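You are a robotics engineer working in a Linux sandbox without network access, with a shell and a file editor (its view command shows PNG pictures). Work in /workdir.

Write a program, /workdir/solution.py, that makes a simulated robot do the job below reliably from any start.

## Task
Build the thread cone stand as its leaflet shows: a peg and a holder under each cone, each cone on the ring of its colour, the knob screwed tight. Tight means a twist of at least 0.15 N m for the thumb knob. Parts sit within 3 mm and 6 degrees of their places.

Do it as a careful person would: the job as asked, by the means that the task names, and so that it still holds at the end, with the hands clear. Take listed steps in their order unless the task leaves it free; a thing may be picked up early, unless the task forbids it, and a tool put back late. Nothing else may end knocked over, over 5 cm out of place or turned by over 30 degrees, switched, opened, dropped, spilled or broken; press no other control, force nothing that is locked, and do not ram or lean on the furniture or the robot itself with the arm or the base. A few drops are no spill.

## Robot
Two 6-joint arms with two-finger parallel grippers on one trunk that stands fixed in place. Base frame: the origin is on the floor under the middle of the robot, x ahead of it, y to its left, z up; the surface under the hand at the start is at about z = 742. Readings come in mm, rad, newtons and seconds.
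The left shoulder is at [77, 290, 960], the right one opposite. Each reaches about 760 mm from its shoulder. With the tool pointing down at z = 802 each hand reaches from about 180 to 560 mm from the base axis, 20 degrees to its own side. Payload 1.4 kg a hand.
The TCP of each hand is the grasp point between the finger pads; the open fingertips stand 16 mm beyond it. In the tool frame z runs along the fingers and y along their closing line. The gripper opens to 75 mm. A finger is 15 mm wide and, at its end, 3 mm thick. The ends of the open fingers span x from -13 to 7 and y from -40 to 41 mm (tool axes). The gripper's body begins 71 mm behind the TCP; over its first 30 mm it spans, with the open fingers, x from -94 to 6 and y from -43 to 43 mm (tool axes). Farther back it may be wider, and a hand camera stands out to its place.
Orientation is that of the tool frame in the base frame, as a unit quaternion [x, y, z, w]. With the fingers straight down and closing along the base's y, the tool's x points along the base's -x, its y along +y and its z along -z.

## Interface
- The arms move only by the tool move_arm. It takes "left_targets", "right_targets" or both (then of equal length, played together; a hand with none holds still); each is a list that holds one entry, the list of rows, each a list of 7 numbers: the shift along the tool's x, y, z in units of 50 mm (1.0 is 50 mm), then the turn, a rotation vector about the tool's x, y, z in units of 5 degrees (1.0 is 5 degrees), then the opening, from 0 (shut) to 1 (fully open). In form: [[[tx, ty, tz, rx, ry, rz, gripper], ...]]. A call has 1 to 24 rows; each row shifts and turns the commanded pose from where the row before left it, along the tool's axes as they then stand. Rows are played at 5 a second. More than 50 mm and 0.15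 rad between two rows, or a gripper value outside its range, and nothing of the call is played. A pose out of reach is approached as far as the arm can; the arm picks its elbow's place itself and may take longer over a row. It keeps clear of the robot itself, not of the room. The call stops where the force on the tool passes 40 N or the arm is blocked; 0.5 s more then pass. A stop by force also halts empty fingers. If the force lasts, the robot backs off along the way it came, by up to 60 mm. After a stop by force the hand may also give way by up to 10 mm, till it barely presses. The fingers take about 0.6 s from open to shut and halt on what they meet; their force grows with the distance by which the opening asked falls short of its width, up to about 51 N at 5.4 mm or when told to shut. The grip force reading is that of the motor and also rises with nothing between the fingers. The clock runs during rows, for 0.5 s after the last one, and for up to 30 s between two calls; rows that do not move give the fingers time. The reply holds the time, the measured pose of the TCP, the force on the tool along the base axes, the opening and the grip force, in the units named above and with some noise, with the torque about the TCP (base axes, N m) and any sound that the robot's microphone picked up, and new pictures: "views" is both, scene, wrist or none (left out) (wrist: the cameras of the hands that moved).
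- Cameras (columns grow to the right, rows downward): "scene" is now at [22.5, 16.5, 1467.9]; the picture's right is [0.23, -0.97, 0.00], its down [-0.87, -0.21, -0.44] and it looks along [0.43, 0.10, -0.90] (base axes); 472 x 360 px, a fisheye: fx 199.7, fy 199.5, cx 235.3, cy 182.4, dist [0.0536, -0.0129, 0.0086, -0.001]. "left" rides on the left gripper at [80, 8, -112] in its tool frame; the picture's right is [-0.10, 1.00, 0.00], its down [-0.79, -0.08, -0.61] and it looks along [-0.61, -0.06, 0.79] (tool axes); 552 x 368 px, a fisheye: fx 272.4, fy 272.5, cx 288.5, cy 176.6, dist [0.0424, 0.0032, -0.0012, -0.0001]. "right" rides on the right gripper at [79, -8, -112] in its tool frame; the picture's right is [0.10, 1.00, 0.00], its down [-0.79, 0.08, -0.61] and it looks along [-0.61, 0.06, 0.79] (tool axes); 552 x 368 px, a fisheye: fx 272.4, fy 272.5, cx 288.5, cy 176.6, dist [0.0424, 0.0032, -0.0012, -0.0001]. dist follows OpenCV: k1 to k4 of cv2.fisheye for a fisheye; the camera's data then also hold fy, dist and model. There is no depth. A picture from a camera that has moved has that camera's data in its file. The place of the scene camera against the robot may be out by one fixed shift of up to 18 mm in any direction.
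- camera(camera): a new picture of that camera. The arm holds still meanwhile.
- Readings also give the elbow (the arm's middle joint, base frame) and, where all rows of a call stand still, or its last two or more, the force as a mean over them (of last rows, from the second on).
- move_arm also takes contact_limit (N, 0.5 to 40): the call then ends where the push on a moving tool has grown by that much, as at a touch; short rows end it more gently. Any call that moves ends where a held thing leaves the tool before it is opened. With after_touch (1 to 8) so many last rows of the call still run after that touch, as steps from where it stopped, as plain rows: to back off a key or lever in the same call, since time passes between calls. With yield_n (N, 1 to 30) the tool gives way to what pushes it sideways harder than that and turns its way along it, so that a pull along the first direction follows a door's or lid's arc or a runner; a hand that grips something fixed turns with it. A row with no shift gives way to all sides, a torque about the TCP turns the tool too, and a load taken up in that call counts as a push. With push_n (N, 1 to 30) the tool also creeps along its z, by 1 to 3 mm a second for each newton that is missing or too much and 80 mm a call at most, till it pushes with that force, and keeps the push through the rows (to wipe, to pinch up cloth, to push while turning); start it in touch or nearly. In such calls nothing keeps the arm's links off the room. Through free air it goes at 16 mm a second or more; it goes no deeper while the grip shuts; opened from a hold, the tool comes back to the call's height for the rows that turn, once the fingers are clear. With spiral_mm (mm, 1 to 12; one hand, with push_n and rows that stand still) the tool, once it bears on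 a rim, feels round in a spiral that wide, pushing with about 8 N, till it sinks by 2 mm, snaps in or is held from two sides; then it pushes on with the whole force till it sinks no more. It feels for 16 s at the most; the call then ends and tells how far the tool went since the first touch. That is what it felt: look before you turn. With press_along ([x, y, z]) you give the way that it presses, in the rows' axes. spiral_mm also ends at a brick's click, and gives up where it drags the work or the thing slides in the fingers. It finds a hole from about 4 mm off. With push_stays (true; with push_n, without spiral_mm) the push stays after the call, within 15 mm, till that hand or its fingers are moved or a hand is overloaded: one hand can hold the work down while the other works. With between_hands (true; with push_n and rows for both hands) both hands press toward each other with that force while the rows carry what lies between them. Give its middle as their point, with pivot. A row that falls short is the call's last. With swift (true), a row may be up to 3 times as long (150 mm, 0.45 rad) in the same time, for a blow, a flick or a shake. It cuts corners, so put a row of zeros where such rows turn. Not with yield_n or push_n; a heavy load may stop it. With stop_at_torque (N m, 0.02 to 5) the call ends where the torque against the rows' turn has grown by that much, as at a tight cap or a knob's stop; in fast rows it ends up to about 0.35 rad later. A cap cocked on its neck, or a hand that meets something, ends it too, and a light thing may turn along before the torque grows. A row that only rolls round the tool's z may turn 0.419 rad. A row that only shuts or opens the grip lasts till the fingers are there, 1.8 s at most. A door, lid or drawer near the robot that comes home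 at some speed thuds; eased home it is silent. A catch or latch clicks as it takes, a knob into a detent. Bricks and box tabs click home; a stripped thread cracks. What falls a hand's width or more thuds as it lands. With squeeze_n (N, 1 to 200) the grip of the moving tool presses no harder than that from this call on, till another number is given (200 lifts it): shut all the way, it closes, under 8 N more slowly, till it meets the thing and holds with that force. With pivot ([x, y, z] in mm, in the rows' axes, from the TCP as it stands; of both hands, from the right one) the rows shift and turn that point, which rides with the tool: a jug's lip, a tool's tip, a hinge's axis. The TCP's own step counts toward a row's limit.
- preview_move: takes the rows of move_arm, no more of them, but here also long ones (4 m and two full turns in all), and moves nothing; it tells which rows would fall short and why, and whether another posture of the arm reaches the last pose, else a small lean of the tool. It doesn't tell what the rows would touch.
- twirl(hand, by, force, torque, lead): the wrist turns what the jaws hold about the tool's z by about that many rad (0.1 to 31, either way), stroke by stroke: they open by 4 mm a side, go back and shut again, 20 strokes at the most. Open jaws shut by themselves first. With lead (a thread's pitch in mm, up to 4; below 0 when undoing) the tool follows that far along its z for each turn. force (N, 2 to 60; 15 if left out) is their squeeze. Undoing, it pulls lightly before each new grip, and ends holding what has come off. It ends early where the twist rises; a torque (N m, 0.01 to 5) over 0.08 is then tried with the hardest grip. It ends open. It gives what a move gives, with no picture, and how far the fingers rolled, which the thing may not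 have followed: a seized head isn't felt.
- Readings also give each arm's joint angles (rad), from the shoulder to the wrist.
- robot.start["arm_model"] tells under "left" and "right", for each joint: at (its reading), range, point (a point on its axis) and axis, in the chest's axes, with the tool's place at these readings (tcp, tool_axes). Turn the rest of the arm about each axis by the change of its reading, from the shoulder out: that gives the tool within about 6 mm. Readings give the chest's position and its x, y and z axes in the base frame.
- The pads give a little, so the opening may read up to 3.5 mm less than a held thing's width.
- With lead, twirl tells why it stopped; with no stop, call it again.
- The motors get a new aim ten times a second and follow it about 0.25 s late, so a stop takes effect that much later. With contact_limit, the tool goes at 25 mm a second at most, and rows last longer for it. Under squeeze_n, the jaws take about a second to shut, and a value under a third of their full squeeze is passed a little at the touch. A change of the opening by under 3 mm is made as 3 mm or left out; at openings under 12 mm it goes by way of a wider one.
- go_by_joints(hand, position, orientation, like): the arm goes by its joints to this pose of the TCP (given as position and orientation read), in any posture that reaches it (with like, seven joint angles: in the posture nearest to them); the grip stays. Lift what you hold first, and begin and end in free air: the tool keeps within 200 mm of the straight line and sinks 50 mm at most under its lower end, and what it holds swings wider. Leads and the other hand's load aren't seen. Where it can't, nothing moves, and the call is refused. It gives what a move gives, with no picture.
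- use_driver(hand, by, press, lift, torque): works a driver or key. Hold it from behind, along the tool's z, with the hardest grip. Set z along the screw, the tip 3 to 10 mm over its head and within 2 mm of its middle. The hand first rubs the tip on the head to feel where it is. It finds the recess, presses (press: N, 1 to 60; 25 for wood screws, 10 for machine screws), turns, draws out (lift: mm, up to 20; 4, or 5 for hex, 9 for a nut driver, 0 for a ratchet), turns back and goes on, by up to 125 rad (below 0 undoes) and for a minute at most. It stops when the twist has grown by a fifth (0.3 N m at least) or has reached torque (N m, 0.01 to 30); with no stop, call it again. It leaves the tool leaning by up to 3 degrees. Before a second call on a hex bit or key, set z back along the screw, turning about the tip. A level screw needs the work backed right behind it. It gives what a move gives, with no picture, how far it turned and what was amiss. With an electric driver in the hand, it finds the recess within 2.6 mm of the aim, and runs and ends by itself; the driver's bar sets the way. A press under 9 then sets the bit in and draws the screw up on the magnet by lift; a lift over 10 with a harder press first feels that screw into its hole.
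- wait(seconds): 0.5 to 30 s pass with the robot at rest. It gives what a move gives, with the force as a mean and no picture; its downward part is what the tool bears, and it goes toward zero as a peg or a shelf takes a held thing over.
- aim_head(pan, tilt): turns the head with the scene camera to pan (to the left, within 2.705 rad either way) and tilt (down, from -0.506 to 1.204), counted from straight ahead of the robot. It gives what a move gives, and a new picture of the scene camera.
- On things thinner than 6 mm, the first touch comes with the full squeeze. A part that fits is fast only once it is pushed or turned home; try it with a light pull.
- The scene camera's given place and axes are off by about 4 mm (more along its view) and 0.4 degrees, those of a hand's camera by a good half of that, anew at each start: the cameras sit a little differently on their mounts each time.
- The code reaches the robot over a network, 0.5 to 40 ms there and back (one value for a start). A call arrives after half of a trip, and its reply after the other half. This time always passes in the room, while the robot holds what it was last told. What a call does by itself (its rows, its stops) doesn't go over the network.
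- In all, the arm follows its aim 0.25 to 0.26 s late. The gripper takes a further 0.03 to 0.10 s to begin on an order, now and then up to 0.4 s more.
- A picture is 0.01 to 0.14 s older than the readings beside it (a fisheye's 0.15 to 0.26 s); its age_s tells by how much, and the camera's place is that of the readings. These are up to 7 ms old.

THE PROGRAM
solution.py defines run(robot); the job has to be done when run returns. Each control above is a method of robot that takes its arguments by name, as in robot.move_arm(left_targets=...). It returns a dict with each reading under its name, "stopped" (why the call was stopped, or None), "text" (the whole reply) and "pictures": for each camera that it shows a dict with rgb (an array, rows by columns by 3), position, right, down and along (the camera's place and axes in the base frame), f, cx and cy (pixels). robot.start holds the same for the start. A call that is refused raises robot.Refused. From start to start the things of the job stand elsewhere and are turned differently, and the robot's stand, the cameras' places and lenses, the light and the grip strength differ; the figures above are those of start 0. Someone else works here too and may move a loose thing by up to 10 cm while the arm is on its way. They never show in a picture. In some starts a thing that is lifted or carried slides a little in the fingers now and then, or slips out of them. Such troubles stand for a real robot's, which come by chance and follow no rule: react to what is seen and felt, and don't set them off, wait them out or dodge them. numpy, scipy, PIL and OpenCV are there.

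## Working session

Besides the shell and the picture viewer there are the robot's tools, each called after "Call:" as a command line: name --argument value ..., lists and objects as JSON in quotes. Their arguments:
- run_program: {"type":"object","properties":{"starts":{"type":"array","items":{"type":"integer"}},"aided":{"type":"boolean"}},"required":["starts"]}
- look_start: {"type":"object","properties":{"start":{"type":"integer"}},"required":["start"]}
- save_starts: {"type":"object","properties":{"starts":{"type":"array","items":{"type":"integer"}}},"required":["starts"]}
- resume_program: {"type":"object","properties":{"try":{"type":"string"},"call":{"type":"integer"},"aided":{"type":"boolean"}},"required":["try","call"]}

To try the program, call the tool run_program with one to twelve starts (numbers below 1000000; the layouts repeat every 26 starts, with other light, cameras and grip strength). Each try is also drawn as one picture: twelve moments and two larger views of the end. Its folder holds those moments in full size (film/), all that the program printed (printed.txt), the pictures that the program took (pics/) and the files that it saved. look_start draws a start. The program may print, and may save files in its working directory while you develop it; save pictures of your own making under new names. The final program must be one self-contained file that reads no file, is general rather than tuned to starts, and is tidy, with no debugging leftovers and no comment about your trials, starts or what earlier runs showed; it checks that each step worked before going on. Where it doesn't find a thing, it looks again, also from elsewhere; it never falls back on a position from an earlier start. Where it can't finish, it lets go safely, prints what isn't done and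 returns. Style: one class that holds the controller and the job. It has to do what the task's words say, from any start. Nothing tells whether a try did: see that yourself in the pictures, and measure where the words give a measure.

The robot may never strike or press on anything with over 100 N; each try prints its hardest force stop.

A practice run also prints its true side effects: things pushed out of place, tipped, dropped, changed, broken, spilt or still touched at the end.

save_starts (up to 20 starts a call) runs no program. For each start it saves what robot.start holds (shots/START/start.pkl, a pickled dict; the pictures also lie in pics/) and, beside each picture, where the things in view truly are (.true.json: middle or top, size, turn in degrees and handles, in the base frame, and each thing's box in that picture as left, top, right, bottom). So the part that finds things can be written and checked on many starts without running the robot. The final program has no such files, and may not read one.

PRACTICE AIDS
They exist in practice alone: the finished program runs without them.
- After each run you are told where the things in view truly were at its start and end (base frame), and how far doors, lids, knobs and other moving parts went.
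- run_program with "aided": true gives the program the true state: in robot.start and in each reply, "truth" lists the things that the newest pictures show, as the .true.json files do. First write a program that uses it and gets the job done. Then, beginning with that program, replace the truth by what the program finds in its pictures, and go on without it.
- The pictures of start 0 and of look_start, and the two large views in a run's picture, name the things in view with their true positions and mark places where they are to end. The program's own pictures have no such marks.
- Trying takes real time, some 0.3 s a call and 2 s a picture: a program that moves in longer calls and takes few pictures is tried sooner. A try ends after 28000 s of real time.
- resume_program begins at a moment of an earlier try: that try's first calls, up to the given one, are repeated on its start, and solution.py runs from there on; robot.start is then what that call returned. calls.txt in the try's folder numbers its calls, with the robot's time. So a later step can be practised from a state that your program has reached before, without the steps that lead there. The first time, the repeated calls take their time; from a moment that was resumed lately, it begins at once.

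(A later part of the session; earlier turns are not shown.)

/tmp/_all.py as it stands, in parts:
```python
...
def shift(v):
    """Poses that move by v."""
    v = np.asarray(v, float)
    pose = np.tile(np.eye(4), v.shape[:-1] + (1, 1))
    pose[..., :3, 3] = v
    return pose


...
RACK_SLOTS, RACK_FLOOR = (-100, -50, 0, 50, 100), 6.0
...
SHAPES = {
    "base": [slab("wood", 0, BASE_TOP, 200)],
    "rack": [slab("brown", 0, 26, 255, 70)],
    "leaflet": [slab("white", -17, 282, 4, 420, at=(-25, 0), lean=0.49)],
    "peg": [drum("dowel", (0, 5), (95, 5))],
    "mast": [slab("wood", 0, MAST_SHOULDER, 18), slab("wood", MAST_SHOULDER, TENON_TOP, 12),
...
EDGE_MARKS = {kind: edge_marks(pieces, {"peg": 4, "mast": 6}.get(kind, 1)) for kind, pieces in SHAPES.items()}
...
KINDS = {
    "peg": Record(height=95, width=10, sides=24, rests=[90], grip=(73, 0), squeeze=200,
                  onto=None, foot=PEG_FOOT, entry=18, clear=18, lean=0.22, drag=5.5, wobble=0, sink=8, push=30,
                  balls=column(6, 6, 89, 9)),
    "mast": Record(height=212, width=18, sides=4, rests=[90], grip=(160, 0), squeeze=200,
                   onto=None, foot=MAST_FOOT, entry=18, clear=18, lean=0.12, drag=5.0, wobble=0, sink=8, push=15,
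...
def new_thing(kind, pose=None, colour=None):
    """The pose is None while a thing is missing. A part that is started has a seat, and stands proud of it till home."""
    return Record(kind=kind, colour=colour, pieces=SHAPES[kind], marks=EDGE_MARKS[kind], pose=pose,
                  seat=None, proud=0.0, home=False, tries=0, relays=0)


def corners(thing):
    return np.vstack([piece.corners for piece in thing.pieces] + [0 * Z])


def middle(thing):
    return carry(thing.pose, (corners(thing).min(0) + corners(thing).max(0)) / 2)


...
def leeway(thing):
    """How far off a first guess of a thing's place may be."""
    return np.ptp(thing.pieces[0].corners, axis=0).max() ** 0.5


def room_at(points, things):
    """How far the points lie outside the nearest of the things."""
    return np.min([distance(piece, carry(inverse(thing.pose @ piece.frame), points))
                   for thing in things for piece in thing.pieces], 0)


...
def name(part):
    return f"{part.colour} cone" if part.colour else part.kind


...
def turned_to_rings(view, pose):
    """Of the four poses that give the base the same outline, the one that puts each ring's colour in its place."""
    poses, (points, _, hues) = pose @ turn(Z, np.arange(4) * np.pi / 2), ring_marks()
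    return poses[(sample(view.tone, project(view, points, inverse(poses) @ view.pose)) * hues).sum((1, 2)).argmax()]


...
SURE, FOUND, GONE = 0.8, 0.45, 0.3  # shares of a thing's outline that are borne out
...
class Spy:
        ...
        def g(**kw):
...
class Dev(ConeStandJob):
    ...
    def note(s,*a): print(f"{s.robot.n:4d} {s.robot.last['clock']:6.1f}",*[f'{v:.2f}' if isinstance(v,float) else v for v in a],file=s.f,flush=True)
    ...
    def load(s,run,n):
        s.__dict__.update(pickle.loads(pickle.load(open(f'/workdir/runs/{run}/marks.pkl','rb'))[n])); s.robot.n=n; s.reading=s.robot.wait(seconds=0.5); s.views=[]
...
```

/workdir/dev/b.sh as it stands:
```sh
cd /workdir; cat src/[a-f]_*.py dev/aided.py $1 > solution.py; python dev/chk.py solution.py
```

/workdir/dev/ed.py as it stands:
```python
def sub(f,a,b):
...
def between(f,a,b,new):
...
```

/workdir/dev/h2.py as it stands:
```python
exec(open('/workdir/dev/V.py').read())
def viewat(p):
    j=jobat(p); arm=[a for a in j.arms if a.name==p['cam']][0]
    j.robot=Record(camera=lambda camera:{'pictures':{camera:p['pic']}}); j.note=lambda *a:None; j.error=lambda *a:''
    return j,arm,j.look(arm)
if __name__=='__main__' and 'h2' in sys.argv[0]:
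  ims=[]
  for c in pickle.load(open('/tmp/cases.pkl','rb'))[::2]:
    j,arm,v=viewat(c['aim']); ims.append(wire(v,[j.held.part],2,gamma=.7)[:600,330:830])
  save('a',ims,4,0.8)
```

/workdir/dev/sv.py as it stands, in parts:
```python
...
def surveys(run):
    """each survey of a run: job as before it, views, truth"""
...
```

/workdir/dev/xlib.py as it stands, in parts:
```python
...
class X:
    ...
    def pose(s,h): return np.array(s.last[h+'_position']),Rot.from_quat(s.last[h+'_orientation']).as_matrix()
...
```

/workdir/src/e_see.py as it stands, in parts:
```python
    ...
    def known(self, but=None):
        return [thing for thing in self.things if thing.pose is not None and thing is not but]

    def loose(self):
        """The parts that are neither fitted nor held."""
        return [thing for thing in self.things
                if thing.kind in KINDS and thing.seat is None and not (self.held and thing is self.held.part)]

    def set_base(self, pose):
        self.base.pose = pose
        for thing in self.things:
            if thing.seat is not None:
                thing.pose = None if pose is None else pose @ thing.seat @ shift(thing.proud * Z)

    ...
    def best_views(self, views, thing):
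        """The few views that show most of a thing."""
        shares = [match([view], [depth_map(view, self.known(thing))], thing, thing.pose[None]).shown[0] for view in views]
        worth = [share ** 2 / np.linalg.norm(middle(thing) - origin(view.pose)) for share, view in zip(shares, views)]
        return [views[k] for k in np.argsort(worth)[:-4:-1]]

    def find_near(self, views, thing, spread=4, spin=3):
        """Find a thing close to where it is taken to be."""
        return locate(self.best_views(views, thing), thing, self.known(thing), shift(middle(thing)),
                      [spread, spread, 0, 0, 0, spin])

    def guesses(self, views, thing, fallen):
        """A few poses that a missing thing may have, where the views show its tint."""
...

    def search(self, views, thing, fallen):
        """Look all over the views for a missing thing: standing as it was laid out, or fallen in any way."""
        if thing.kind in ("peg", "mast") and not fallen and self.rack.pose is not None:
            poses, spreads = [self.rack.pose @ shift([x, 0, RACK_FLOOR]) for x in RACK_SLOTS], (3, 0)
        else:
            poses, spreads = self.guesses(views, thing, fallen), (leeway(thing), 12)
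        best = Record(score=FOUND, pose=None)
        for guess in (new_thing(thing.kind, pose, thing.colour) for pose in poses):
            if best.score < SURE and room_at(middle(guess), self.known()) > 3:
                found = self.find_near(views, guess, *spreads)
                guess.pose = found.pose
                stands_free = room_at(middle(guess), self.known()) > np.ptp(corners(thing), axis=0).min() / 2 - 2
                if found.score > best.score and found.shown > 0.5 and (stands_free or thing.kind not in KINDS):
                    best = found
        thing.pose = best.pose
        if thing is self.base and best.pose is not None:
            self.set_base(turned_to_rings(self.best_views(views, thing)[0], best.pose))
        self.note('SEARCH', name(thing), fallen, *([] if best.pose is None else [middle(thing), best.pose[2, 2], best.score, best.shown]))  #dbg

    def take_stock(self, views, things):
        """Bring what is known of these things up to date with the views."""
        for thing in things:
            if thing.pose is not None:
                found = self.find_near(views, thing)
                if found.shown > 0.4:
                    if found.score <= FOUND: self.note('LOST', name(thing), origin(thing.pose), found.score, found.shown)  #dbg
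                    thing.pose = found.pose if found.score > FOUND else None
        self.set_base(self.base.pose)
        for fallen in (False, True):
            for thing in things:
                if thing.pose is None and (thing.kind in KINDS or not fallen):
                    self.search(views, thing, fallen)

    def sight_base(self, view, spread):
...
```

```bash
cd /workdir; cat dev/aided.py; cat dev/sv.py; cat dev/k16.py; cat dev/ed.py; ls runs | tail -30; nproc; free -g
```

```text
import pickle,time,traceback
np.set_printoptions(precision=1,suppress=True,linewidth=220)
KN={'cone stand base':'base','spool peg':'peg','cone holder':'holder','square mast':'mast','thread guide cross':'cross','thumb knob':'knob','peg holder':'rack','cone stand leaflet':'leaflet'}
def tkind(t): return KN.get(t['name'],'cone' if 'thread cone' in t['name'] else None)
def tpose(t):
    k=tkind(t); H=KINDS[k].height if k in KINDS else t['foot_top_z'][1]-t['foot_top_z'][0]
    return shift([*t['centre'][:2],(t['centre'][2]-H/2+t['foot_top_z'][0])/2])@turn(Z,np.radians(t['yaw']))
class Spy:
    def __init__(s,r): s.r=r; s.start=r.start; s.Refused=r.Refused; s.n=0; s.truth=r.start.get('truth',[]); s.pics=[]; s.job=None; s.last=r.start
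    def __getattr__(s,k):
        f=getattr(s.r,k)
        def g(**kw):
            out=f(**kw); s.n+=1
            if 'clock' in out: s.last=out
            if out.get('pictures'):
                s.truth=out.get('truth',[]); j=s.job
                for c,p in out['pictures'].items():
                    s.pics.append(dict(n=s.n,cam=c,pic=p,truth=s.truth,state=j.state(),reading={a:b for a,b in s.last.items() if a not in('pictures','truth')}))
            if k=='move_arm' or k=='twirl':
                t=[l for l in out['text'].split('\n') if not l.startswith(('left_','right_','chest','head','clock','left j','right j','stops so far'))]
                if t: s.job.note('   TEXT',t)
            return out
        return g
class Dev(ConeStandJob):
    def __init__(s,robot):
        s.f=open('notes.txt','w'); s.robot=Spy(robot); s.robot.job=s; s.marks={}
        if robot.start.get('clock',1)==0: ConeStandJob.__init__(s,s.robot)
    def state(s): return pickle.dumps({k:v for k,v in s.__dict__.items() if k not in('robot','f','reading','views','marks','errand','fetch','finish')})
    def note(s,*a): print(f"{s.robot.n:4d} {s.robot.last['clock']:6.1f}",*[f'{v:.2f}' if isinstance(v,float) else v for v in a],file=s.f,flush=True)
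    def mark(s): s.marks[s.robot.n]=s.state()
    def trace(s,tag,goal,way):
        d=origin(s.held_pose()-goal); h=s.held.arm.name; s.mark()
        s.note('  ',tag,np.array([d@way,d@np.cross(Z,way),d[2]]),'rot',np.degrees(rotation_vector(s.held_pose()@inverse(goal))),'F',s.reading[h+'_ft_force'],'T',s.reading[h+'_torque'])
    def next_step(s):
        if not s.held: s.mark(); s.note('MARK')
        if s.robot.last['clock']>s.LIMIT: raise SystemExit
        return ConeStandJob.next_step(s)
    LIMIT=1800
    def dump(s):
        for k in range(0,len(s.robot.pics),50): pickle.dump(s.robot.pics[k:k+50],open(f'pics{k//50}.pkl','wb'))
        pickle.dump(s.marks,open('marks.pkl','wb'))
    def load(s,run,n):
        s.__dict__.update(pickle.loads(pickle.load(open(f'/workdir/runs/{run}/marks.pkl','rb'))[n])); s.robot.n=n; s.reading=s.robot.wait(seconds=0.5); s.views=[]
class Aided(Dev):
    def near(s,part,pose=None):
        P=origin(part.pose if pose is None else pose)-origin(getattr(s,'drift',np.eye(4))@s.base.pose-s.base.pose)
        c=[t for t in s.robot.truth if tkind(t)==part.kind and (part.colour is None or part.colour in t['name'])]
        return min(c,key=lambda t:np.linalg.norm(origin(tpose(t))-P)) if c else None
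    def trace(s,tag,goal,way):
        Dev.trace(s,tag,goal,way)
        if s.SEE:
            s.move(s.held.arm,hold=1); v=s.look(s.held.arm); part=s.held.part; t=s.near(part); b=s.near(s.base)
            if t and b and part.kind!='knob':
                d=carry(s.drift0,t['centre'])-carry(goal,KINDS[part.kind].height/2*Z)
                s.note('        true mid',np.array([d@way,d@np.cross(Z,way),d[2]]),'tilt',t['tilt'],'base',b['centre'],b['yaw'])
            c=[u for u in s.robot.truth if tkind(u)=='cross']
            if t and c and part.kind=='knob':
                d=np.subtract(t['centre'],c[0]['centre'])-9*Z-9.5*s.held_pose()[:3,2]; s.note('  R',np.array([d@way,d@np.cross(Z,way),d[2]]).round())
    SEE=False
    def aim_at(s,seat,view):
        g=Dev.aim_at(s,seat,view); s.drift0=getattr(s,'drift',None); return g
    def true(s,t):
        b=[u for u in s.robot.truth if tkind(u)=='base']
        if b: s.drift=s.base.pose@inverse(tpose(b[0]))
        return carry(s.drift,t['centre'])
    def error(s,part,pose,top=0):
        t=s.near(part,pose)
        if not t: return '?'
        return f"{carry(pose,KINDS[part.kind].height/2*Z)-s.true(t)} tilt {np.degrees(np.arccos(pose[2,2].clip(-1,1))):.1f}/{t['tilt']}"
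    def true_seat(s,part,seat):
        t=s.near(part); b=s.near(s.base)
        return t and b and f"{carry(inverse(tpose(b)),t['centre'])-KINDS[part.kind].height/2*Z-origin(seat)} tilt {t['tilt']} base {b['centre']} {b['yaw']}"
    def knob_truth(s,arm):
        if not s.robot.truth: return
        s.look(arm); T={tkind(t):t for t in s.robot.truth}
        if 'knob' in T and 'cross' in T: s.note('   KNOB',np.subtract(T['knob']['centre'],T['cross']['centre'])-18.5*Z,T['knob']['yaw'],T['knob']['tilt'],T['cross']['yaw'])
    QUIET=False
    def verdict(s):
        T=s.robot.truth; b=[t for t in T if tkind(t)=='base']
        if b: s.note('END',*[f"{tkind(t)[:4]}{carry(inverse(tpose(b[0])),t['centre']).round().astype(int).tolist()}t{t['tilt']}".replace(' ','') for t in T if tkind(t) in KINDS and np.abs(carry(inverse(tpose(b[0])),t['centre'])[:2]).max()<100])
    def report(s):
        T={}
        for p in s.robot.pics[-10:]: T.update({(t['name'],tuple(np.round(t['centre']))):t for t in p['truth']})
        s.robot.truth=list(T.values()); o=[]
        for t in s.loose():
            u=t.pose is not None and s.near(t)
            o.append(name(t)+':MISSING' if t.pose is None else f"{t.kind[:2]}{np.linalg.norm(middle(t)-s.true(u)):.0f}" if u else '?')
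        s.note('REPORT',*o)
def run(robot):
    job=Aided(robot)
    try: main(job)
    except (Exception,SystemExit): job.note(traceback.format_exc()[-900:])
    finally:
        job.robot.aim_head(pan=0,tilt=1.0); job.verdict(); job.dump()
        if job.QUIET: robot.aim_head(pan=2.7,tilt=-0.5)
exec(open('/workdir/dev/h2.py').read())
def surveys(run):
    """each survey of a run: job as before it, views, truth"""
    P=pics(run); L=open(f'/workdir/runs/{run}/notes.txt').read().split('\n')
    for n in [int(l.split()[0]) for l in L if ' REPORT ' in l]:
        ps=[p for p in P if p['n']<=n and p['cam']!='scene'][-8 if run<'032' else -10:]
        ps=[p for p in ps if p['pic']['position'][2]>1100]
        j=jobat(ps[-1]); views=[viewat(p)[2] for p in ps]; T={}
        for p in ps: T.update({(t['name'],tuple(np.round(t['centre']))):t for t in p['truth']})
        T=tthings(T.values()); b=[t for t in T if t.kind=='base'][0]; D=j.base.pose@inverse(b.pose)
        for t in T: t.pose=D@t.pose
        yield n,j,views,T
def markjob(run,n,cls=ConeStandJob):
    M=pickle.load(open(f'/workdir/runs/{run}/marks.pkl','rb')); k=max(m for m in M if m<=n)
    j=cls.__new__(cls); j.__dict__.update(pickle.loads(M[k])); j.note=lambda *a:print(*a)
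    for t in j.things: t.pieces=SHAPES[t.kind]; t.marks=EDGE_MARKS[t.kind]
    return j
exec(open('/workdir/dev/sv.py').read())
runs=sorted(os.path.basename(r) for r in glob.glob('/workdir/runs/'+sys.argv[1]))[int(sys.argv[2])::2]
for run in runs:
  for n,j,views,T in list(surveys(run))[:2]:
    o=[]; j.note=lambda *a:o.append(a); t0=time.time()
    j.take_stock(views,[j.base,j.rack]+j.loose()); out=[]
    for t in j.loose():
        c=[np.linalg.norm(middle(u)-middle(t)) for u in T if u.kind==t.kind and u.colour==t.colour] if t.pose is not None else []
        if t.pose is None: out.append(name(t)+':MISSING')
        elif not c or min(c)>7.5: out.append(f"{name(t)}{middle(t)[:2].round()}:{min(c+[999]):.0f}")
    if out or any(a[0]=="SEARCH" and len(a)>4 and a[5]<.7 for a in o): print(run,n,len(views),f'{time.time()-t0:.0f}s',*out,'|',*[f'{a[1]}={a[5]:.2f}' for a in o if a[0]=='SEARCH' and len(a)>4 and a[5]<.7],*['LOST '+a[1] for a in o if a[0]=='LOST'],flush=True)
def sub(f,a,b):
    f='/workdir/'+(f if '/' in f else 'src/'+f+'.py'); s=open(f).read(); assert s.count(a)==1,(f,a,s.count(a)); open(f,'w').write(s.replace(a,b,1))
def between(f,a,b,new):
    f='/workdir/'+(f if '/' in f else 'src/'+f+'.py'); s=open(f).read(); i=s.index(a); j=s.index(b,i+1) if b else len(s); open(f,'w').write(s[:i]+new+s[j:])
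030_start54
030_start60
031_start79
031_start80
032_start101
032_start83
032_start86
032_start87
032_start90
032_start97
033_start104
033_start107
033_start108
033_start110
033_start111
033_start114
034_start104
034_start111
034_start115
034_start117
034_start118
034_start119
034_start120
034_start121
035_start115
035_start118
035_start120
035_start121
035_start122
035_start124
2
               total        used        free      shared  buff/cache   available
Mem:               3           0           3           0           0           3
Swap:              0           0           0
```

```bash
cd /workdir; cat dev/c.sh dev/h2.py; grep -n -E "TROUBLE|SEARCH|REPORT|LOST|=====" runs/035_start115/notes.txt | tail -42 | cut -c1-170
```

```text
# usage: c.sh run from to [width] [keep rot?] (compact trace)
R='s/ rot \[[^]]*\]//'; [ -n "$5" ] && R='s/zzz//'
sed 's/\[ */[/g; s/  */ /g; s/ \]/]/g' /workdir/runs/$1/notes.txt | grep -v 'SEARCH\|MARK' | awk -v a=$2 -v b=$3 '$1>=a && $1<=b {if($3=="base"||$3=="====="||$3=="NO")printf "\n%s",$1; $1="";$2=""; print}' | sed 's/ T \[[^]]*\]$//; s/,//g; s/\.0\b//g; s/\. / /g; s/\.\]/]/g' | sed "$R" | sed '/drag\|hover\|upright/s/ F \[.*//' | cut -c1-${4:-130} | awk 'NF==0{printf "\n";next}{printf "%s;",$0}' | sed 's/  */ /g'; echo
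exec(open('/workdir/dev/V.py').read())
def viewat(p):
    j=jobat(p); arm=[a for a in j.arms if a.name==p['cam']][0]
    j.robot=Record(camera=lambda camera:{'pictures':{camera:p['pic']}}); j.note=lambda *a:None; j.error=lambda *a:''
    return j,arm,j.look(arm)
if __name__=='__main__' and 'h2' in sys.argv[0]:
  ims=[]
  for c in pickle.load(open('/tmp/cases.pkl','rb'))[::2]:
    j,arm,v=viewat(c['aim']); ims.append(wire(v,[j.held.part],2,gamma=.7)[:600,330:830])
  save('a',ims,4,0.8)
202: 282  528.5 ===== holder left 45.00 40.61 [373.4 447.1 742. ] red
221: 309  576.4 ===== holder right 45.00 39.78 [355.  175.1 742. ] yellow
242: 337  626.5 ===== blue cone right 20.00 40.50 [ 517.8 -314.5  742. ] blue
255: 360  663.9 ===== green cone right 10.00 43.57 [ 324.8 -216.5  742. ] green
268: 383  698.3 ===== red cone right 10.00 44.21 [ 414.9 -318.4  742. ] red
274: 391  713.9 TROUBLE the right arm was stopped: stopped in row 6 (right hand): the held thing left the tool; the commanded pose is now the measured one
275: 416  757.5 SEARCH red cone False [ 336.3 -201.5  799. ] 1.00 0.55 1.00
276: 416  757.5 REPORT co34 co2 cr2 kn1
278: 416  757.5 ===== red cone right 10.00 44.21 [ 336.3 -201.5  742. ] red
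280: 419  773.3 TROUBLE the red cone is no longer where it was
281: 441  811.5 SEARCH red cone False [ 333.  -203.9  799. ] 1.00 0.48 1.00
282: 441  811.5 REPORT co34 co3 cr2 kn3
284: 441  811.5 ===== red cone right 10.00 44.21 [ 333.  -203.9  742. ] red
286: 444  827.4 TROUBLE the red cone is no longer where it was
287: 465  865.1 SEARCH red cone False [ 332.2 -200.6  799. ] 1.00 0.48 1.00
288: 465  865.1 REPORT co35 co3 cr2 kn2
290: 465  865.1 ===== red cone right 10.00 44.18 [ 332.2 -200.6  742. ] red
292: 468  880.8 TROUBLE the red cone is no longer where it was
293: 489  918.4 SEARCH red cone False [ 337.7 -203.2  799. ] 1.00 0.49 1.00
294: 489  918.4 REPORT co33 co2 cr1 kn2
296: 489  918.4 ===== red cone right 10.00 44.23 [ 337.7 -203.2  742. ] red
298: 492  934.9 TROUBLE the red cone is no longer where it was
299: 513  972.2 SEARCH red cone False [ 338.1 -207.3  799. ] 1.00 0.48 1.00
300: 513  972.2 REPORT co33 co2 cr2 kn1
302: 513  972.2 ===== red cone right 10.00 44.20 [ 338.1 -207.3  742. ] red
304: 516  986.9 TROUBLE the red cone is no longer where it was
305: 537 1024.8 SEARCH red cone False [ 337.3 -204.8  799. ] 1.00 0.48 1.00
306: 537 1024.8 REPORT co33 co2 cr2 kn2
308: 537 1024.8 ===== red cone right 10.00 44.23 [ 337.3 -204.8  742. ] red
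310: 540 1040.3 TROUBLE the red cone is no longer where it was
311: 562 1077.4 SEARCH red cone False [ 337.2 -203.8  799. ] 1.00 0.54 1.00
312: 562 1077.4 REPORT co33 co1 cr2 kn1
314: 562 1077.4 ===== red cone right 10.00 44.19 [ 337.2 -203.8  742. ] red
316: 565 1092.3 TROUBLE the red cone is no longer where it was
317: 587 1130.3 SEARCH red cone False [ 339.  -206.8  799. ] 1.00 0.46 1.00
318: 587 1130.3 REPORT co33 co1 cr1 kn1
320: 587 1130.3 ===== red cone right 10.00 44.19 [ 339.  -206.8  742. ] red
322: 590 1145.5 TROUBLE the red cone is no longer where it was
323: 612 1183.0 SEARCH red cone False [ 334.6 -198.8  799. ] 1.00 0.55 1.00
324: 612 1183.0 REPORT co35 co3 cr2 kn2
326: 612 1183.0 ===== red cone right 10.00 44.18 [ 334.6 -198.8  742. ] red
328: 615 1198.2 TROUBLE the red cone is no longer where it was
```

```bash
cd /workdir; cp -r src dev/src_035; cat > /tmp/e1.py <<'E'
exec(open('/workdir/dev/ed.py').read())
between('e_see','    def search(self, views, thing, fallen):','    def take_stock','''    def search(self, views, thing, fallen, least):
        """Look all over the views for a thing: standing as it was laid out, or fallen in any way.

        It gets a new pose only where that scores more than least. Returns the score.
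        """
        best, thing.pose = Record(score=least, pose=thing.pose, shown=1), None
        if thing.kind in ("peg", "mast") and not fallen and self.rack.pose is not None:
            poses, spreads = [self.rack.pose @ shift([x, 0, RACK_FLOOR]) for x in RACK_SLOTS], (3, 0)
        else:
            poses, spreads = self.guesses(views, thing, fallen), (leeway(thing), 12)
        for guess in (new_thing(thing.kind, pose, thing.colour) for pose in poses):
            if best.score < SURE and room_at(middle(guess), self.known()) > 3:
                found = self.find_near(views, guess, *spreads)
                guess.pose = found.pose
                stands_free = room_at(middle(guess), self.known()) > np.ptp(corners(thing), axis=0).min() / 2 - 2
                if found.score > best.score and found.shown > 0.5 and (stands_free or thing.kind not in KINDS):
                    best = found
        thing.pose = best.pose
        if thing is self.base and best.pose is not None:
            self.set_base(turned_to_rings(self.best_views(views, thing)[0], best.pose))
        self.note('SEARCH', name(thing), fallen, *([] if best.pose is None else [middle(thing), best.pose[2, 2], best.score, best.shown]))  #dbg
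        return best.score

''')
sub('e_see','''        for fallen in (False, True):
            for thing in things:
                if thing.pose is None and (thing.kind in KINDS or not fallen):
                    self.search(views, thing, fallen)
''','''        missing = [thing for thing in things if thing.pose is None]
        for thing, score in zip(missing, [self.search(views, thing, False, FOUND) for thing in missing]):
            if thing.kind in KINDS and score + 0.15 < SURE:
                self.search(views, thing, True, FOUND if thing.pose is None else score + 0.15)
''')
E
python /tmp/e1.py; sed -i 's/Record(score=least, pose=thing.pose, shown=1), None/Record(score=least, pose=thing.pose), None/; s/best.score, best.shown\]))  #dbg/best.score, 1.0]))  #dbg/' src/e_see.py; sh dev/b.sh dev/m0.py; cat dev/V.py | head -40
cat > dev/q1.py <<'E'
exec(open('/workdir/dev/sv.py').read())
for run in sys.argv[1:]:
  for n,j,views,T in list(surveys(run))[1:5]:
    o=[]; j.note=lambda *a:o.append(a); t0=time.time()
    j.take_stock(views,[j.base,j.rack]+j.loose())
    print(run,n,f'{time.time()-t0:.0f}s',[(a[1:]) for a in o])
E
python dev/q1.py 035_start115 032_start87 2>&1 | sed 's/np.float64//g; s/array//g' | cut -c1-300
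```

```text
unused edge_marks
unused time
import sys; sys.path.insert(0,'/workdir/dev')
exec(open('/workdir/dev/L.py').read())
import json
from lay import things as laythings
def tthings(T):
    out=[]
    for t in T:
        k=tkind(t)
        if k is None: continue
        P=tpose(t)
        if k=='leaflet': P=P@turn(Z,np.pi/2)
        th=new_thing(k,P,t['name'].split()[0] if k=='cone' else None); th.t=t; out.append(th)
    return out
def wire(view,things,sc=1,img=None,col=(255,0,255),gamma=1):
    if img is None: img=cv2.resize((255*(view.rgb/255.)**gamma).astype(np.uint8),None,fx=sc,fy=sc,interpolation=cv2.INTER_CUBIC)
    for th in things:
        for pc in getattr(th,'pieces',None) or SHAPES[th.kind]:
            F=th.pose; eye=np.r_[carry(inverse(F),origin(view.pose)),1]
            fr=(pc.sides@eye)>0
            for e in pc.ends[fr[:,0]!=fr[:,1]]:
                n=max(1,int(np.linalg.norm(e[0]-e[1])/6))
                u=project(view,carry(F,np.linspace(e[0],e[1],n+1)))
                if np.abs(u).max()<900: cv2.polylines(img,[np.round(((u+.5)*sc-.5)*16).astype(np.int32)],False,col,1,cv2.LINE_8,4)
    return img
def crop(img,c,r):
    return cv2.getRectSubPix(img,(2*r,2*r),(float(c[0]),float(c[1])))
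STARTS=(27,29,33,35,38,40,48)
def data(s): return pickle.load(open(f'/workdir/dev/data_{s}.pkl','rb'))
def target(d):
    T=tthings(d['truth']); return min([t for t in T if t.kind in KINDS],key=lambda t:np.linalg.norm(origin(t.pose-d['tool'])[:2]))
def tone_ref(D,cam):
    out=[]
    for d in [d for d in D if d['cam']==cam][8:12] or [D[0]]:
        v=new_view(d['pic'],d['pose']); hit=origin(v.pose)+v.cells*((740-v.pose[2,3])/np.minimum(v.cells[...,2:],-1e-3))
        m=(hit[...,0]>200)&(hit[...,0]<650)&(np.abs(hit[...,1])<450)
        if cam!='scene': m[70:]=False
        out.append(v.tone[::2,::2][m])
    return np.median(np.vstack(out),0)
def setup(d,ref):
    v=new_view(d['pic'],d['pose'],ref); T=tthings(d['truth'])
035_start115 416 14s [('red cone', False, ([ 336.3, -201.5,  799. ]), (1.0), (0.548773475757259), 1.0), ('red cone', True, ([ 340. , -210.3,  766.1]), (-0.10452846326765347), (0.8180866991437813), 1.0)]
035_start115 441 18s [('red cone', False, ([ 333. , -203.9,  799. ]), (1.0), (0.47900148005797594), 1.0), ('red cone', True, ([ 340.8, -208.6,  766.1]), (-0.10452846326765346), (0.7522274839940261), 1.0)]
035_start115 465 18s [('red cone', False, ([ 332.2, -200.6,  799. ]), (0.9999999999999998), (0.4802786559228328), 1.0), ('red cone', True, ([ 340.7, -208. ,  766.1]), (-0.10452846326765344), (0.7747025168283884), 1.0)]
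035_start115 489 14s [('red cone', False, ([ 337.7, -203.2,  799. ]), (1.0), (0.48810653725320646), 1.0), ('red cone', True, ([ 340.9, -209.4,  766.1]), (-0.10452846326765347), (0.8342397537347153), 1.0)]
032_start87 408 14s [('green cone', False), ('green cone', True, ([ 422.7, -346. ,  766.1]), (-0.10452846326765347), (0.8340414748118717), 1.0)]
032_start87 493 2s []
032_start87 515 2s []
```

```bash
cd /workdir; tail -n 20 dev/m6.py dev/m7.py dev/m8.py; sh dev/c.sh 035_start115 383 392 200 1; sed -n 384,393p runs/035_start115/calls.txt | cut -c1-260
```

```text
==> dev/m6.py <==
def main(job):
    job.SEE=True
    job.get_bearings(); job.survey(); job.report()
    while job.open_seats('peg'):
        try: job.fit_next('peg')
        except RuntimeError as e:
            job.note('TROUBLE',e); job.recover()
            if job.reading['clock']>450: break

==> dev/m7.py <==
def main(job):
    job.SEE=False; job.LIMIT=700
    for t in job.things:
        if t.kind in ('peg','holder','cone'): t.home=True
    f=job.fetch
    def fetch(kind):
        job.SEE=kind=='knob'; f(kind)
    job.fetch=fetch
    g=job.finish
    def finish(p):
        job.SEE=False; g(p)
    job.finish=finish
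    job.run()

==> dev/m8.py <==
def main(job):
    job.get_bearings(); job.survey(); arm=job.arms[1]; out=[]
    R=np.random.default_rng(1)
    *place,yaw,tilt,roll=R.uniform([-280,-350,100,-2.6,-0.6,-0.9],[150,350,330,2.6,1.1,0.9],(30000,6)).T
    tools=shift(origin(job.base.pose)+np.transpose(place))@turn(Z,yaw)@turn(Y,np.pi-tilt)@turn(X,roll)
    q=joints_for(arm,tools); ok=joint_room(q-arm.offsets)>.1; q,tools=q[ok],tools[ok]
    view=new_view(job.robot.start["pictures"][arm.name],arm.mount); rings=carry(job.base.pose,ring_marks(6)[0]); px=project(view,rings,tools@arm.mount)
    hand=depth_map(view,[Record(kind="hand",pose=np.eye(4),pieces=hand_pieces(FULL_GAP))])
    shown=(np.isinf(at_cells(hand,px+[0,15]))&in_picture(view,px,20)).mean(1); away=origin(tools@arm.mount)-rings.mean(0)
    q=q[(shown>.7)&(unit(away)[:,2]>.5)&(np.linalg.norm(away,axis=1)<430)]; q=q[job.clearance(arm,q,FULL_GAP)>=29]
    ch=[0]
    while len(ch)<60: ch.append(np.linalg.norm((q[:,None]-q[ch])*[1,1.5,1.5,1,1,.5],axis=-1).min(1).argmax())
    for s in q[sorted(ch,key=lambda k:q[k,5])]:
        try: job.travel(arm,s)
        except RuntimeError as e: continue
        cam,share=job.sight_base(job.look(arm),15)
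        if share>.4: out.append(dict(q=joints_for(arm.given,job.read_tool(arm)),cam=cam,base=job.base.pose,share=share,given=arm.given,lag=job.aimed(arm)-job.joints(arm),qr=job.reading['right_joint angles'],truth=[t for t in job.robot.truth if tkind(t)=='base']))
    pickle.dump(out,open('dense.pkl','wb')); job.robot.pics=[]

383 base 0.16 0.10 [1.7 -1.4 0.5] [-0 -0 -0.3]; VERIFY green cone 0.00 [-0.5 0.1 -1] 0.86 1.00 true [1 -1 0] tilt 0 base [361 4 753] -100;
383 ===== red cone right 10.00 44.21 [414.9 -318.4 742] red; inspect [0.8 -1.7 0.2] 0.86 1.00 err [-0.2 -0.9 -0.3] tilt 0/0; gripped [-1 0.9 -2.6] 46.00 15.70; hold [0 -0.1 -0.1] [-0.2 -0.2 0] 0.92 1.00 err [0.3 -0.8 0.1] tilt 0.8/0 -> [0.4 -1 0.1] tilt 0.6/0 gap 46.00; bring red cone 31.55 [0.2 1 -0]; TEXT ['heard: thud' 'stopped in row 6 (right hand): the held thing left the tool; the commanded pose is now the measured one']; TROUBLE the right arm was stopped: stopped in row 6 (right hand): the held thing left the tool; the commanded pose is now the measured one;
384 701.8 s move_arm
385 701.8 s camera
386 703.9 s move_arm
387 705.7 s move_arm
388 708.2 s move_arm
389 710.2 s move_arm
390 710.2 s camera
391 713.9 s move_arm
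392 715.2 s move_arm
393 715.9 s move_arm
```

```bash
cd /workdir; cat > dev/m9.py <<'E'
def main(job):
    job.load('035_start115',416)
    for t in job.things:
        t.pieces=SHAPES[t.kind]; t.marks=EDGE_MARKS[t.kind]
        if t.colour=='red': t.pose=None
    KINDS['cone'].squeeze=200
    job.get_bearings=lambda:None
    job.run()
E
sh dev/b.sh dev/m9.py
```

```text
unused time
unused edge_marks
```

Call:
resume_program --try "035_start115" --call 416 --aided true

```text
start 115: the program crashed; ended at 764 s after 4 calls; force stops 0; side effects: none; picture: runs/036_start115/film.png
truly, at the start (base frame, mm): cone stand base middle [361.0, 4.0, 753.0], turned -100.0 degrees; spool peg middle [479.0, 349.0, 793.0], turned -93.0 degrees; cone holder middle [199.0, -25.0, 754.0], turned -135.0 degrees; red thread cone middle [414.0, -310.0, 797.0], turned -95.0 degrees; spool peg middle [477.0, 299.0, 793.0], turned -93.0 degrees; cone holder middle [378.0, 456.0, 754.0], turned 133.0 degrees; yellow thread cone middle [419.0, -182.0, 797.0], turned -81.0 degrees; spool peg middle [475.0, 249.0, 793.0], turned -93.0 degrees; cone holder middle [508.0, -90.0, 754.0], turned -33.0 degrees; green thread cone middle [326.0, -207.0, 797.0], turned -96.0 degrees; spool peg middle [473.0, 199.0, 793.0], turned -93.0 degrees; cone holder middle [253.0, 391.0, 754.0], turned -140.0 degrees; blue thread cone middle [516.0, -307.0, 797.0], turned -15.0 degrees; square mast middle [470.0, 149.0, 852.0], turned -93.0 degrees; thread guide cross middle [205.0, -199.0, 749.0], turned -7.0 degrees; thumb knob middle [388.0, 278.0, 749.0], turned 45.0 degrees
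truly, at the end (base frame, mm): cone stand base middle [361.0, 4.0, 753.0], turned -100.0 degrees; cone holder middle [301.0, -38.0, 780.0], turned -15.0 degrees; red thread cone middle [342.0, -199.0, 764.0], turned -147.0 degrees; spool peg middle [300.0, -38.0, 795.0], turned -146.0 degrees; cone holder middle [318.0, 65.0, 780.0], turned 47.0 degrees; yellow thread cone middle [422.0, -174.0, 797.0], turned -77.0 degrees; green thread cone middle [402.0, -57.0, 823.0], turned -124.0 degrees; blue thread cone middle [420.0, 46.0, 823.0], turned 54.0 degrees; square mast middle [360.0, 4.0, 854.0], turned -100.0 degrees; thread guide cross middle [205.0, -199.0, 749.0], turned -7.0 degrees; thumb knob middle [388.0, 278.0, 749.0], turned 45.0 degrees; peg holder middle [474.0, 247.0, 753.0], turned -92.0 degrees
Traceback (most recent call last):
  File "solution.py", line 1822, in run
    job.robot.aim_head(pan=0,tilt=1.0); job.verdict(); job.dump()
    ~~~~~~~~~~~~~~~~~~^^^^^^^^^^^^^^^^
  File "solution.py", line 1746, in g
    s.pics.append(dict(n=s.n,cam=c,pic=p,truth=s.truth,state=j.state(),reading={a:b for a,b in s.last.items() if a not in('pictures','truth')}))
                                                             ~~~~~~~^^
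  File "solution.py", line 1756, in state
    def state(s): return pickle.dumps({k:v for k,v in s.__dict__.items() if k not in('robot','f','reading','views','marks','errand','fetch','finish')})
                         ~~~~~~~~~~~~^^^^^^^^^^^^^^^^^^^^^^^^^^^^^^^^^^^^^^^^^^^^^^^^^^^^^^^^^^^^^^^^^^^^^^^^^^^^^^^^^^^^^^^^^^^^^^^^^^^^^^^^^^^^^^^^^^
AttributeError: Can't get local object 'main.<locals>.<lambda>'
```

```bash
cd /workdir; sed -i "s/'errand','fetch','finish')/'errand','fetch','finish','get_bearings')/" dev/aided.py; sh dev/b.sh dev/m9.py
```

```text
unused time
unused edge_marks
```

Call:
resume_program --try "035_start115" --call 416 --aided true

```text
start 115: the program ran to its end; ended at 1294 s after 283 calls; force stops 0; side effects: none; picture: runs/037_start115/film.png
truly, at the start (base frame, mm): cone stand base middle [361.0, 4.0, 753.0], turned -100.0 degrees; spool peg middle [479.0, 349.0, 793.0], turned -93.0 degrees; cone holder middle [199.0, -25.0, 754.0], turned -135.0 degrees; red thread cone middle [414.0, -310.0, 797.0], turned -95.0 degrees; spool peg middle [477.0, 299.0, 793.0], turned -93.0 degrees; cone holder middle [378.0, 456.0, 754.0], turned 133.0 degrees; yellow thread cone middle [419.0, -182.0, 797.0], turned -81.0 degrees; spool peg middle [475.0, 249.0, 793.0], turned -93.0 degrees; cone holder middle [508.0, -90.0, 754.0], turned -33.0 degrees; green thread cone middle [326.0, -207.0, 797.0], turned -96.0 degrees; spool peg middle [473.0, 199.0, 793.0], turned -93.0 degrees; cone holder middle [253.0, 391.0, 754.0], turned -140.0 degrees; blue thread cone middle [516.0, -307.0, 797.0], turned -15.0 degrees; square mast middle [470.0, 149.0, 852.0], turned -93.0 degrees; thread guide cross middle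 [205.0, -199.0, 749.0], turned -7.0 degrees; thumb knob middle [388.0, 278.0, 749.0], turned 45.0 degrees
truly, at the end (base frame, mm): cone stand base middle [361.0, 4.0, 753.0], turned -100.0 degrees; red thread cone middle [318.0, 66.0, 823.0], turned -102.0 degrees; yellow thread cone middle [299.0, -38.0, 823.0], turned -66.0 degrees; green thread cone middle [402.0, -57.0, 823.0], turned -124.0 degrees; blue thread cone middle [420.0, 46.0, 823.0], turned 54.0 degrees; square mast middle [360.0, 4.0, 854.0], turned -101.0 degrees; thread guide cross middle [361.0, 4.0, 942.0], turned 168.0 degrees; thumb knob middle [360.0, 4.0, 960.0], turned 56.0 degrees
The stand is built.
```

```bash
cd /workdir; python dev/o.py '037*'; sh dev/c.sh 037_start115 416 560 150 1
```

```text
115 439:yeR35 461:RELAY-red 479:reR10 503:crR-20! 535:knL20 566:FknL30
 REPORT co2 co2 cr2 kn0;
439 ===== yellow cone right 35.00 44.20 [421.8 -182.7 742] yellow; inspect [0.5 -1.8 -0.2] 0.65 0.77 err [-0.4 -3 -0.7] tilt 0/0; gripped [-1.8 0.9 0.1] 43.80 53.70; hold [0.3 -0.6 0.5] [0.4 0 0] 0.83 0.95 err [-0.8 -1.9 0.1] tilt 1.7/2 -> [-0.3 -2.2 0.6] tilt 1.8/2 gap 43.80; bring yellow cone 32.30 [0.8 0.6 -0]; hold [0.1 -0 -0] [0.1 0 0] 0.87 0.95 err [-1 -0.7 -0.4] tilt 0.8/1 -> [-1 -0.7 -0.4] tilt 0.8/1 gap 43.80;
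448 base 0.20 0.18 [-1.3 -1.5 -0.1] [-0 -0 -0.1]; slid [-1.5 -1 0.1] rot [-0.2 0.5 -0.2] F [-1.8 -2.3 1.1]; push 10 [-0.6 0.6 0.3] rot [0.2 0.1 0.1] F [-1.6 -1.5 12.4]; eased [-1.4 0.3 0.2] rot [0 0.2 0.1] F [0.1 -2.5 0.8];
461 base 0.29 0.25 [-0.4 -0.2 -0] [-0 -0.1 -0.1]; VERIFY yellow cone 0.00 [-1 0.4 0] 0.80 1.00 true [0.1 -1.8 0] tilt 0 base [361 4 753] -100; RELAY red cone right [372.5 -254.8 772] [355 -245 742] 48.92 0.00; inspect [-0.2 -2.8 0.5] 0.74 0.95 err [0.3 -1.3 0.6] tilt 96/96; gripped [0.8 10.5 2.3] 43.20 53.80; hold [1.7 -1.3 -0.9] [0.1 0.2 0] 0.84 0.82 err [-0.2 0.2 0.3] tilt 95.6/95 -> [-1.1 -1.4 1.7] tilt 95.4/95 gap 43.20; set down [0.7 0.8 5.1] rot [0.8 0.6 -0.4] F [-0.4 0.1 7.4];
479 ===== red cone right 10.00 44.20 [355.7 -244.2 742] red; inspect [3.2 3 0.2] 0.84 1.00 err [2 0.8 0.2] tilt 0/0; gripped [-0.9 -0.5 -0.3] 45.00 54.30; hold [-0.5 -0.3 0.1] [0.2 0.1 0] 0.91 0.97 err [2.2 1.6 0.3] tilt 0.8/1 -> [1.7 1.3 0.4] tilt 0.8/1 gap 45.00; bring red cone 31.60 [0.2 1 -0]; hold [-1.5 -0.2 0.5] [0.3 0.5 0] 0.87 0.98 err [-0.2 1.7 1.4] tilt 0.5/3 -> [-0.3 0 1.9] tilt 1.1/3 gap 44.90;
488 base 0.22 0.15 [-0.2 1.9 0.1] [0 0 0.2]; slid [-0.2 -1.9 1.6] rot [-0.2 -0 -0.1] F [-1.4 -1.8 0]; push 10 [-0.7 -1.3 1.5] rot [-0.6 0.3 0.2] F [0.1 0.8 10.4]; eased [-0.9 -1.8 1] rot [-0.4 0.2 -0.1] F [-0.8 -1.8 -0.3];
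503 base 0.19 0.06 [-0.2 -0.3 -0.1] [0 0 -0.2]; VERIFY red cone 0.00 [-0.8 0.9 -0.5] 0.90 1.00 true [-0.6 -0.9 0] tilt 0 base [361 4 753] -100;
503 ===== cross right -20.00 37.87 [204 -208.9 742] None; inspect [-1 -2.4 0.9] 0.83 0.61 err [-0.2 -2.6 1] tilt 0/0; gripped [-0.3 0 -0.6] 27.30 54.60; hold [0.5 -0.2 -0.1] [-0.1 -0 0.2] 0.76 0.43 err [-0.3 -2.2 1.2] tilt 0.3/0 -> [0.1 -2.5 1.1] tilt 0.3/0 gap 27.30; bring cross 28.50 [-1 0.2 0]; hold [-0.1 -0 0.4] [-0 0 0.1] 0.83 0.59 err [0.4 -0.7 -0.4] tilt 0.2/1 -> [0.5 -0.7 0] tilt 0.2/1 gap 27.30;
514 NO BASE 0.09 0.01; onto [14.4 0.5 -0.4] 0.60 0.57 err [1 0 0] tilt 0/0 -> [9.4 0.2 -0.3] tilt 3.6/0; hover [-0.1 0.4 15.8] rot [-1.4 -6.9 0.1]; MISSED; hold [-0 -0 0.1] [-0 -0 -0] 0.85 0.59 err [1.9 -2.2 -0.2] tilt 0.4/0 -> [2 -2.2 -0.1] tilt 0.3/0 gap 27.30;
520 base 0.12 0.05 [1.2 -1.6 -0.1] [-0 0 -0.2]; onto [-0.1 0.2 0] 0.08 0.03 err [1 0 0] tilt 0/0 -> [1 0.1 0] tilt 0.1/0; hover [-1.2 0.5 14.6] rot [1.1 6.8 -0]; hover [-0 -0.3 5.3] rot [1.1 6.8 0.1]; touch [3.9 2.2 -6] rot [0.6 8.3 0.1] F [0.7 0.3 1]; drag 0.8 [4.6 -1.7 -4.6] rot [1.3 7.8 0.3]; upright [8.9 1.5 -10.9] rot [-0.7 2 -0]; push 10 [-1.7 0.9 2.9] rot [-0.2 0.4 0] F [0.1 -1 7]; push 15 [-0.4 -0.6 3.1] rot [-0.1 0.1 -0.1] F [1.3 2.2 14.8]; eased [-1 -1.6 3.6] rot [-0.2 0.1 -0.2] F [2.6 5.3 1.2];
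535 base 0.18 0.05 [-1 1.6 0] [0 -0 0.3]; VERIFY cross 0.00 [-0.3 -0.8 -0.1] 0.91 0.76 true [0.2 -1 0] tilt 0 base [361 4 753] -100;
535 ===== knob left 20.00 41.65 [383.2 269.7 742] None; inspect [1.1 -2.1 -0.4] 0.96 1.00 err [2.5 -2.4 0.1] tilt 0/0; gripped [0.8 -0.3 -0.5] 28.60 54.30; hold [0.2 0.2 0.1] [0 0 -0] 0.89 0.87 err [2.3 -1.5 0.7] tilt 0.8/1 -> [2.5 -1.4 0.8] tilt 0.8/1 gap 28.60; bring knob 26.27 [-0.9 -0.4 0]; hold [-0.1 0 -0.2] [-0 0 0] 0.86 0.85 err [1.7 -1 0.5] tilt 0.3/0 -> [1.6 -1.1 0.3] tilt 0.3/0 gap 28.60;
546 NO BASE 0.00 0.06; onto [0.4 -1.4 0.2] 0.86 0.76 err [1 0 -0] tilt 0/0 -> [1.5 -1.3 0.2] tilt 0.3/0; hover [-1.2 0.4 4.2] rot [4.7 -11.9 -0.2]; touch [-4.6 1 -0.2] rot [4.4 -11.1 -0] F [0.4 -0.1 2]; drag 0.8 [0.7 -0.5 -0.4] rot [3.9 -11.6 0.1]; drag 1.2 [1.8 1.5 -0.8] rot [4.4 -11.5 0.3]; drag 1.6 [3.8 -0.2 -1.1] rot [4.3 -11.6 0.6]; drag 2 [5 1.5 -1.2] rot [4.5 -11.3 0.7]; drag 2.2 [7.4 -1.2 -0.9] rot [4.1 -11.7 0.7]; drag 2.2 [8.4 3 -0.7] rot [4.7 -11.3 0.5]; drag 2.2 [9 -1.1 -1] rot [4 -11.9 0.5]; drag 2.2 [9.3 2.3 -0.7] rot [4.8 -11.4 0.6]; upright [12.5 -0 -2.2] rot [0.5 -1.7 0.7]; push 4 [8.6 2.7 6.7] rot [0.7 -1.7 0.7] F [1.5 -0.5 1.8];
```

```bash
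cd /workdir; cat > dev/q2.py <<'E'
import glob,sys,re,os
for r in sorted(glob.glob('/workdir/runs/'+sys.argv[1])):
    if not os.path.exists(r+'/notes.txt'): continue
    kind=None; o=[]
    for l in open(r+'/notes.txt'):
        l=re.sub(r'\s+',' ',l).replace('[ ','[').replace(' ]',']')
        if ' bring ' in l: kind=l.split()[3]
        if kind==sys.argv[2]:
            if ' onto ' in l:
                m=re.search(r'onto \[(\S+) (\S+) \S+\] (\S+) (\S+) err \[(\S+) (\S+) \S+\] tilt \S+/(\d+) -> \[(\S+) (\S+)',l)
                if m: g=m.groups(); o.append(f'({g[0]},{g[1]}) s{g[2][1:]}/{g[3][1:]} e({g[4]},{g[5]})t{g[6]}')
            if 'MISSED' in l: o.append('MISS')
    print(r[-12:].replace('_start',':'),*o[:7])
E
python dev/q2.py '03[1-7]*' cross
```

```text
/031:79
/031:80 (-1.,0.4) s.73/.71 e(0.,0.)t0
032:101 (-1.5,0.) s.76/.90 e(0.,0.)t0
/032:83 (-0.8,-0.4) s.81/.83 e(-1.,-0.)t0
/032:86 (-0.9,0.1) s.84/.89 e(0.,0.)t0
/032:87
/032:90 (-0.9,1.5) s.82/.73 e(0.,0.)t0
/032:97
033:104
033:107 (-1.,-0.1) s.77/.94 e(1.,0.)t0
033:108 (-2.3,-0.1) s.83/.84 e(0.,0.)t0
033:110 (0.1,-1.8) s.83/.85 e(0.,0.)t0
033:111 (-1.9,0.2) s.79/.84 e(0.,-0.)t0
033:114 (-2.5,1.2) s.76/.68 e(0.,-0.)t0
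034:104 (0.,0.4) s.78/.67 e(0.,0.)t0
034:111 (-2.2,-0.1) s.77/.78 e(0.,-0.)t0
034:115
034:117 (-1.6,-0.6) s.68/.79 e(0.,0.)t0 MISS (0.6,-0.2) s.56/.40 e(0.,0.)t0 MISS (-0.3,-0.6) s.56/.44 e(0.,0.)t0 MISS (0.3,-0.3) s.56/.43 e(0.,0.)t0
034:118
034:119 (1.2,1.6) s.73/.66 e(-0.,0.)t0
034:120
034:121
035:115
035:118 (-1.6,0.) s.77/.86 e(-0.,0.)t0
035:120 (-5.5,-2.7) s.81/.68 e(0.,-0.)t0 MISS (-2.6,-2.4) s.70/.69 e(0.,-0.)t0 MISS (-5.5,-3.1) s.81/.69 e(0.,-0.)t0 MISS (-3.3,-2.4) s.76/.69 e(0.,-0.)t0
035:121 (-0.8,1.5) s.80/.73 e(1.,0.)t0
035:122 (-0.8,0.8) s.73/.52 e(1.,0.)t0
035:124 (-2.2,0.1) s.76/.78 e(0.,0.)t0
036:115
037:115 (14.4,0.5) s.60/.57 e(1.,0.)t0 MISS (-0.1,0.2) s.08/.03 e(1.,0.)t0
```

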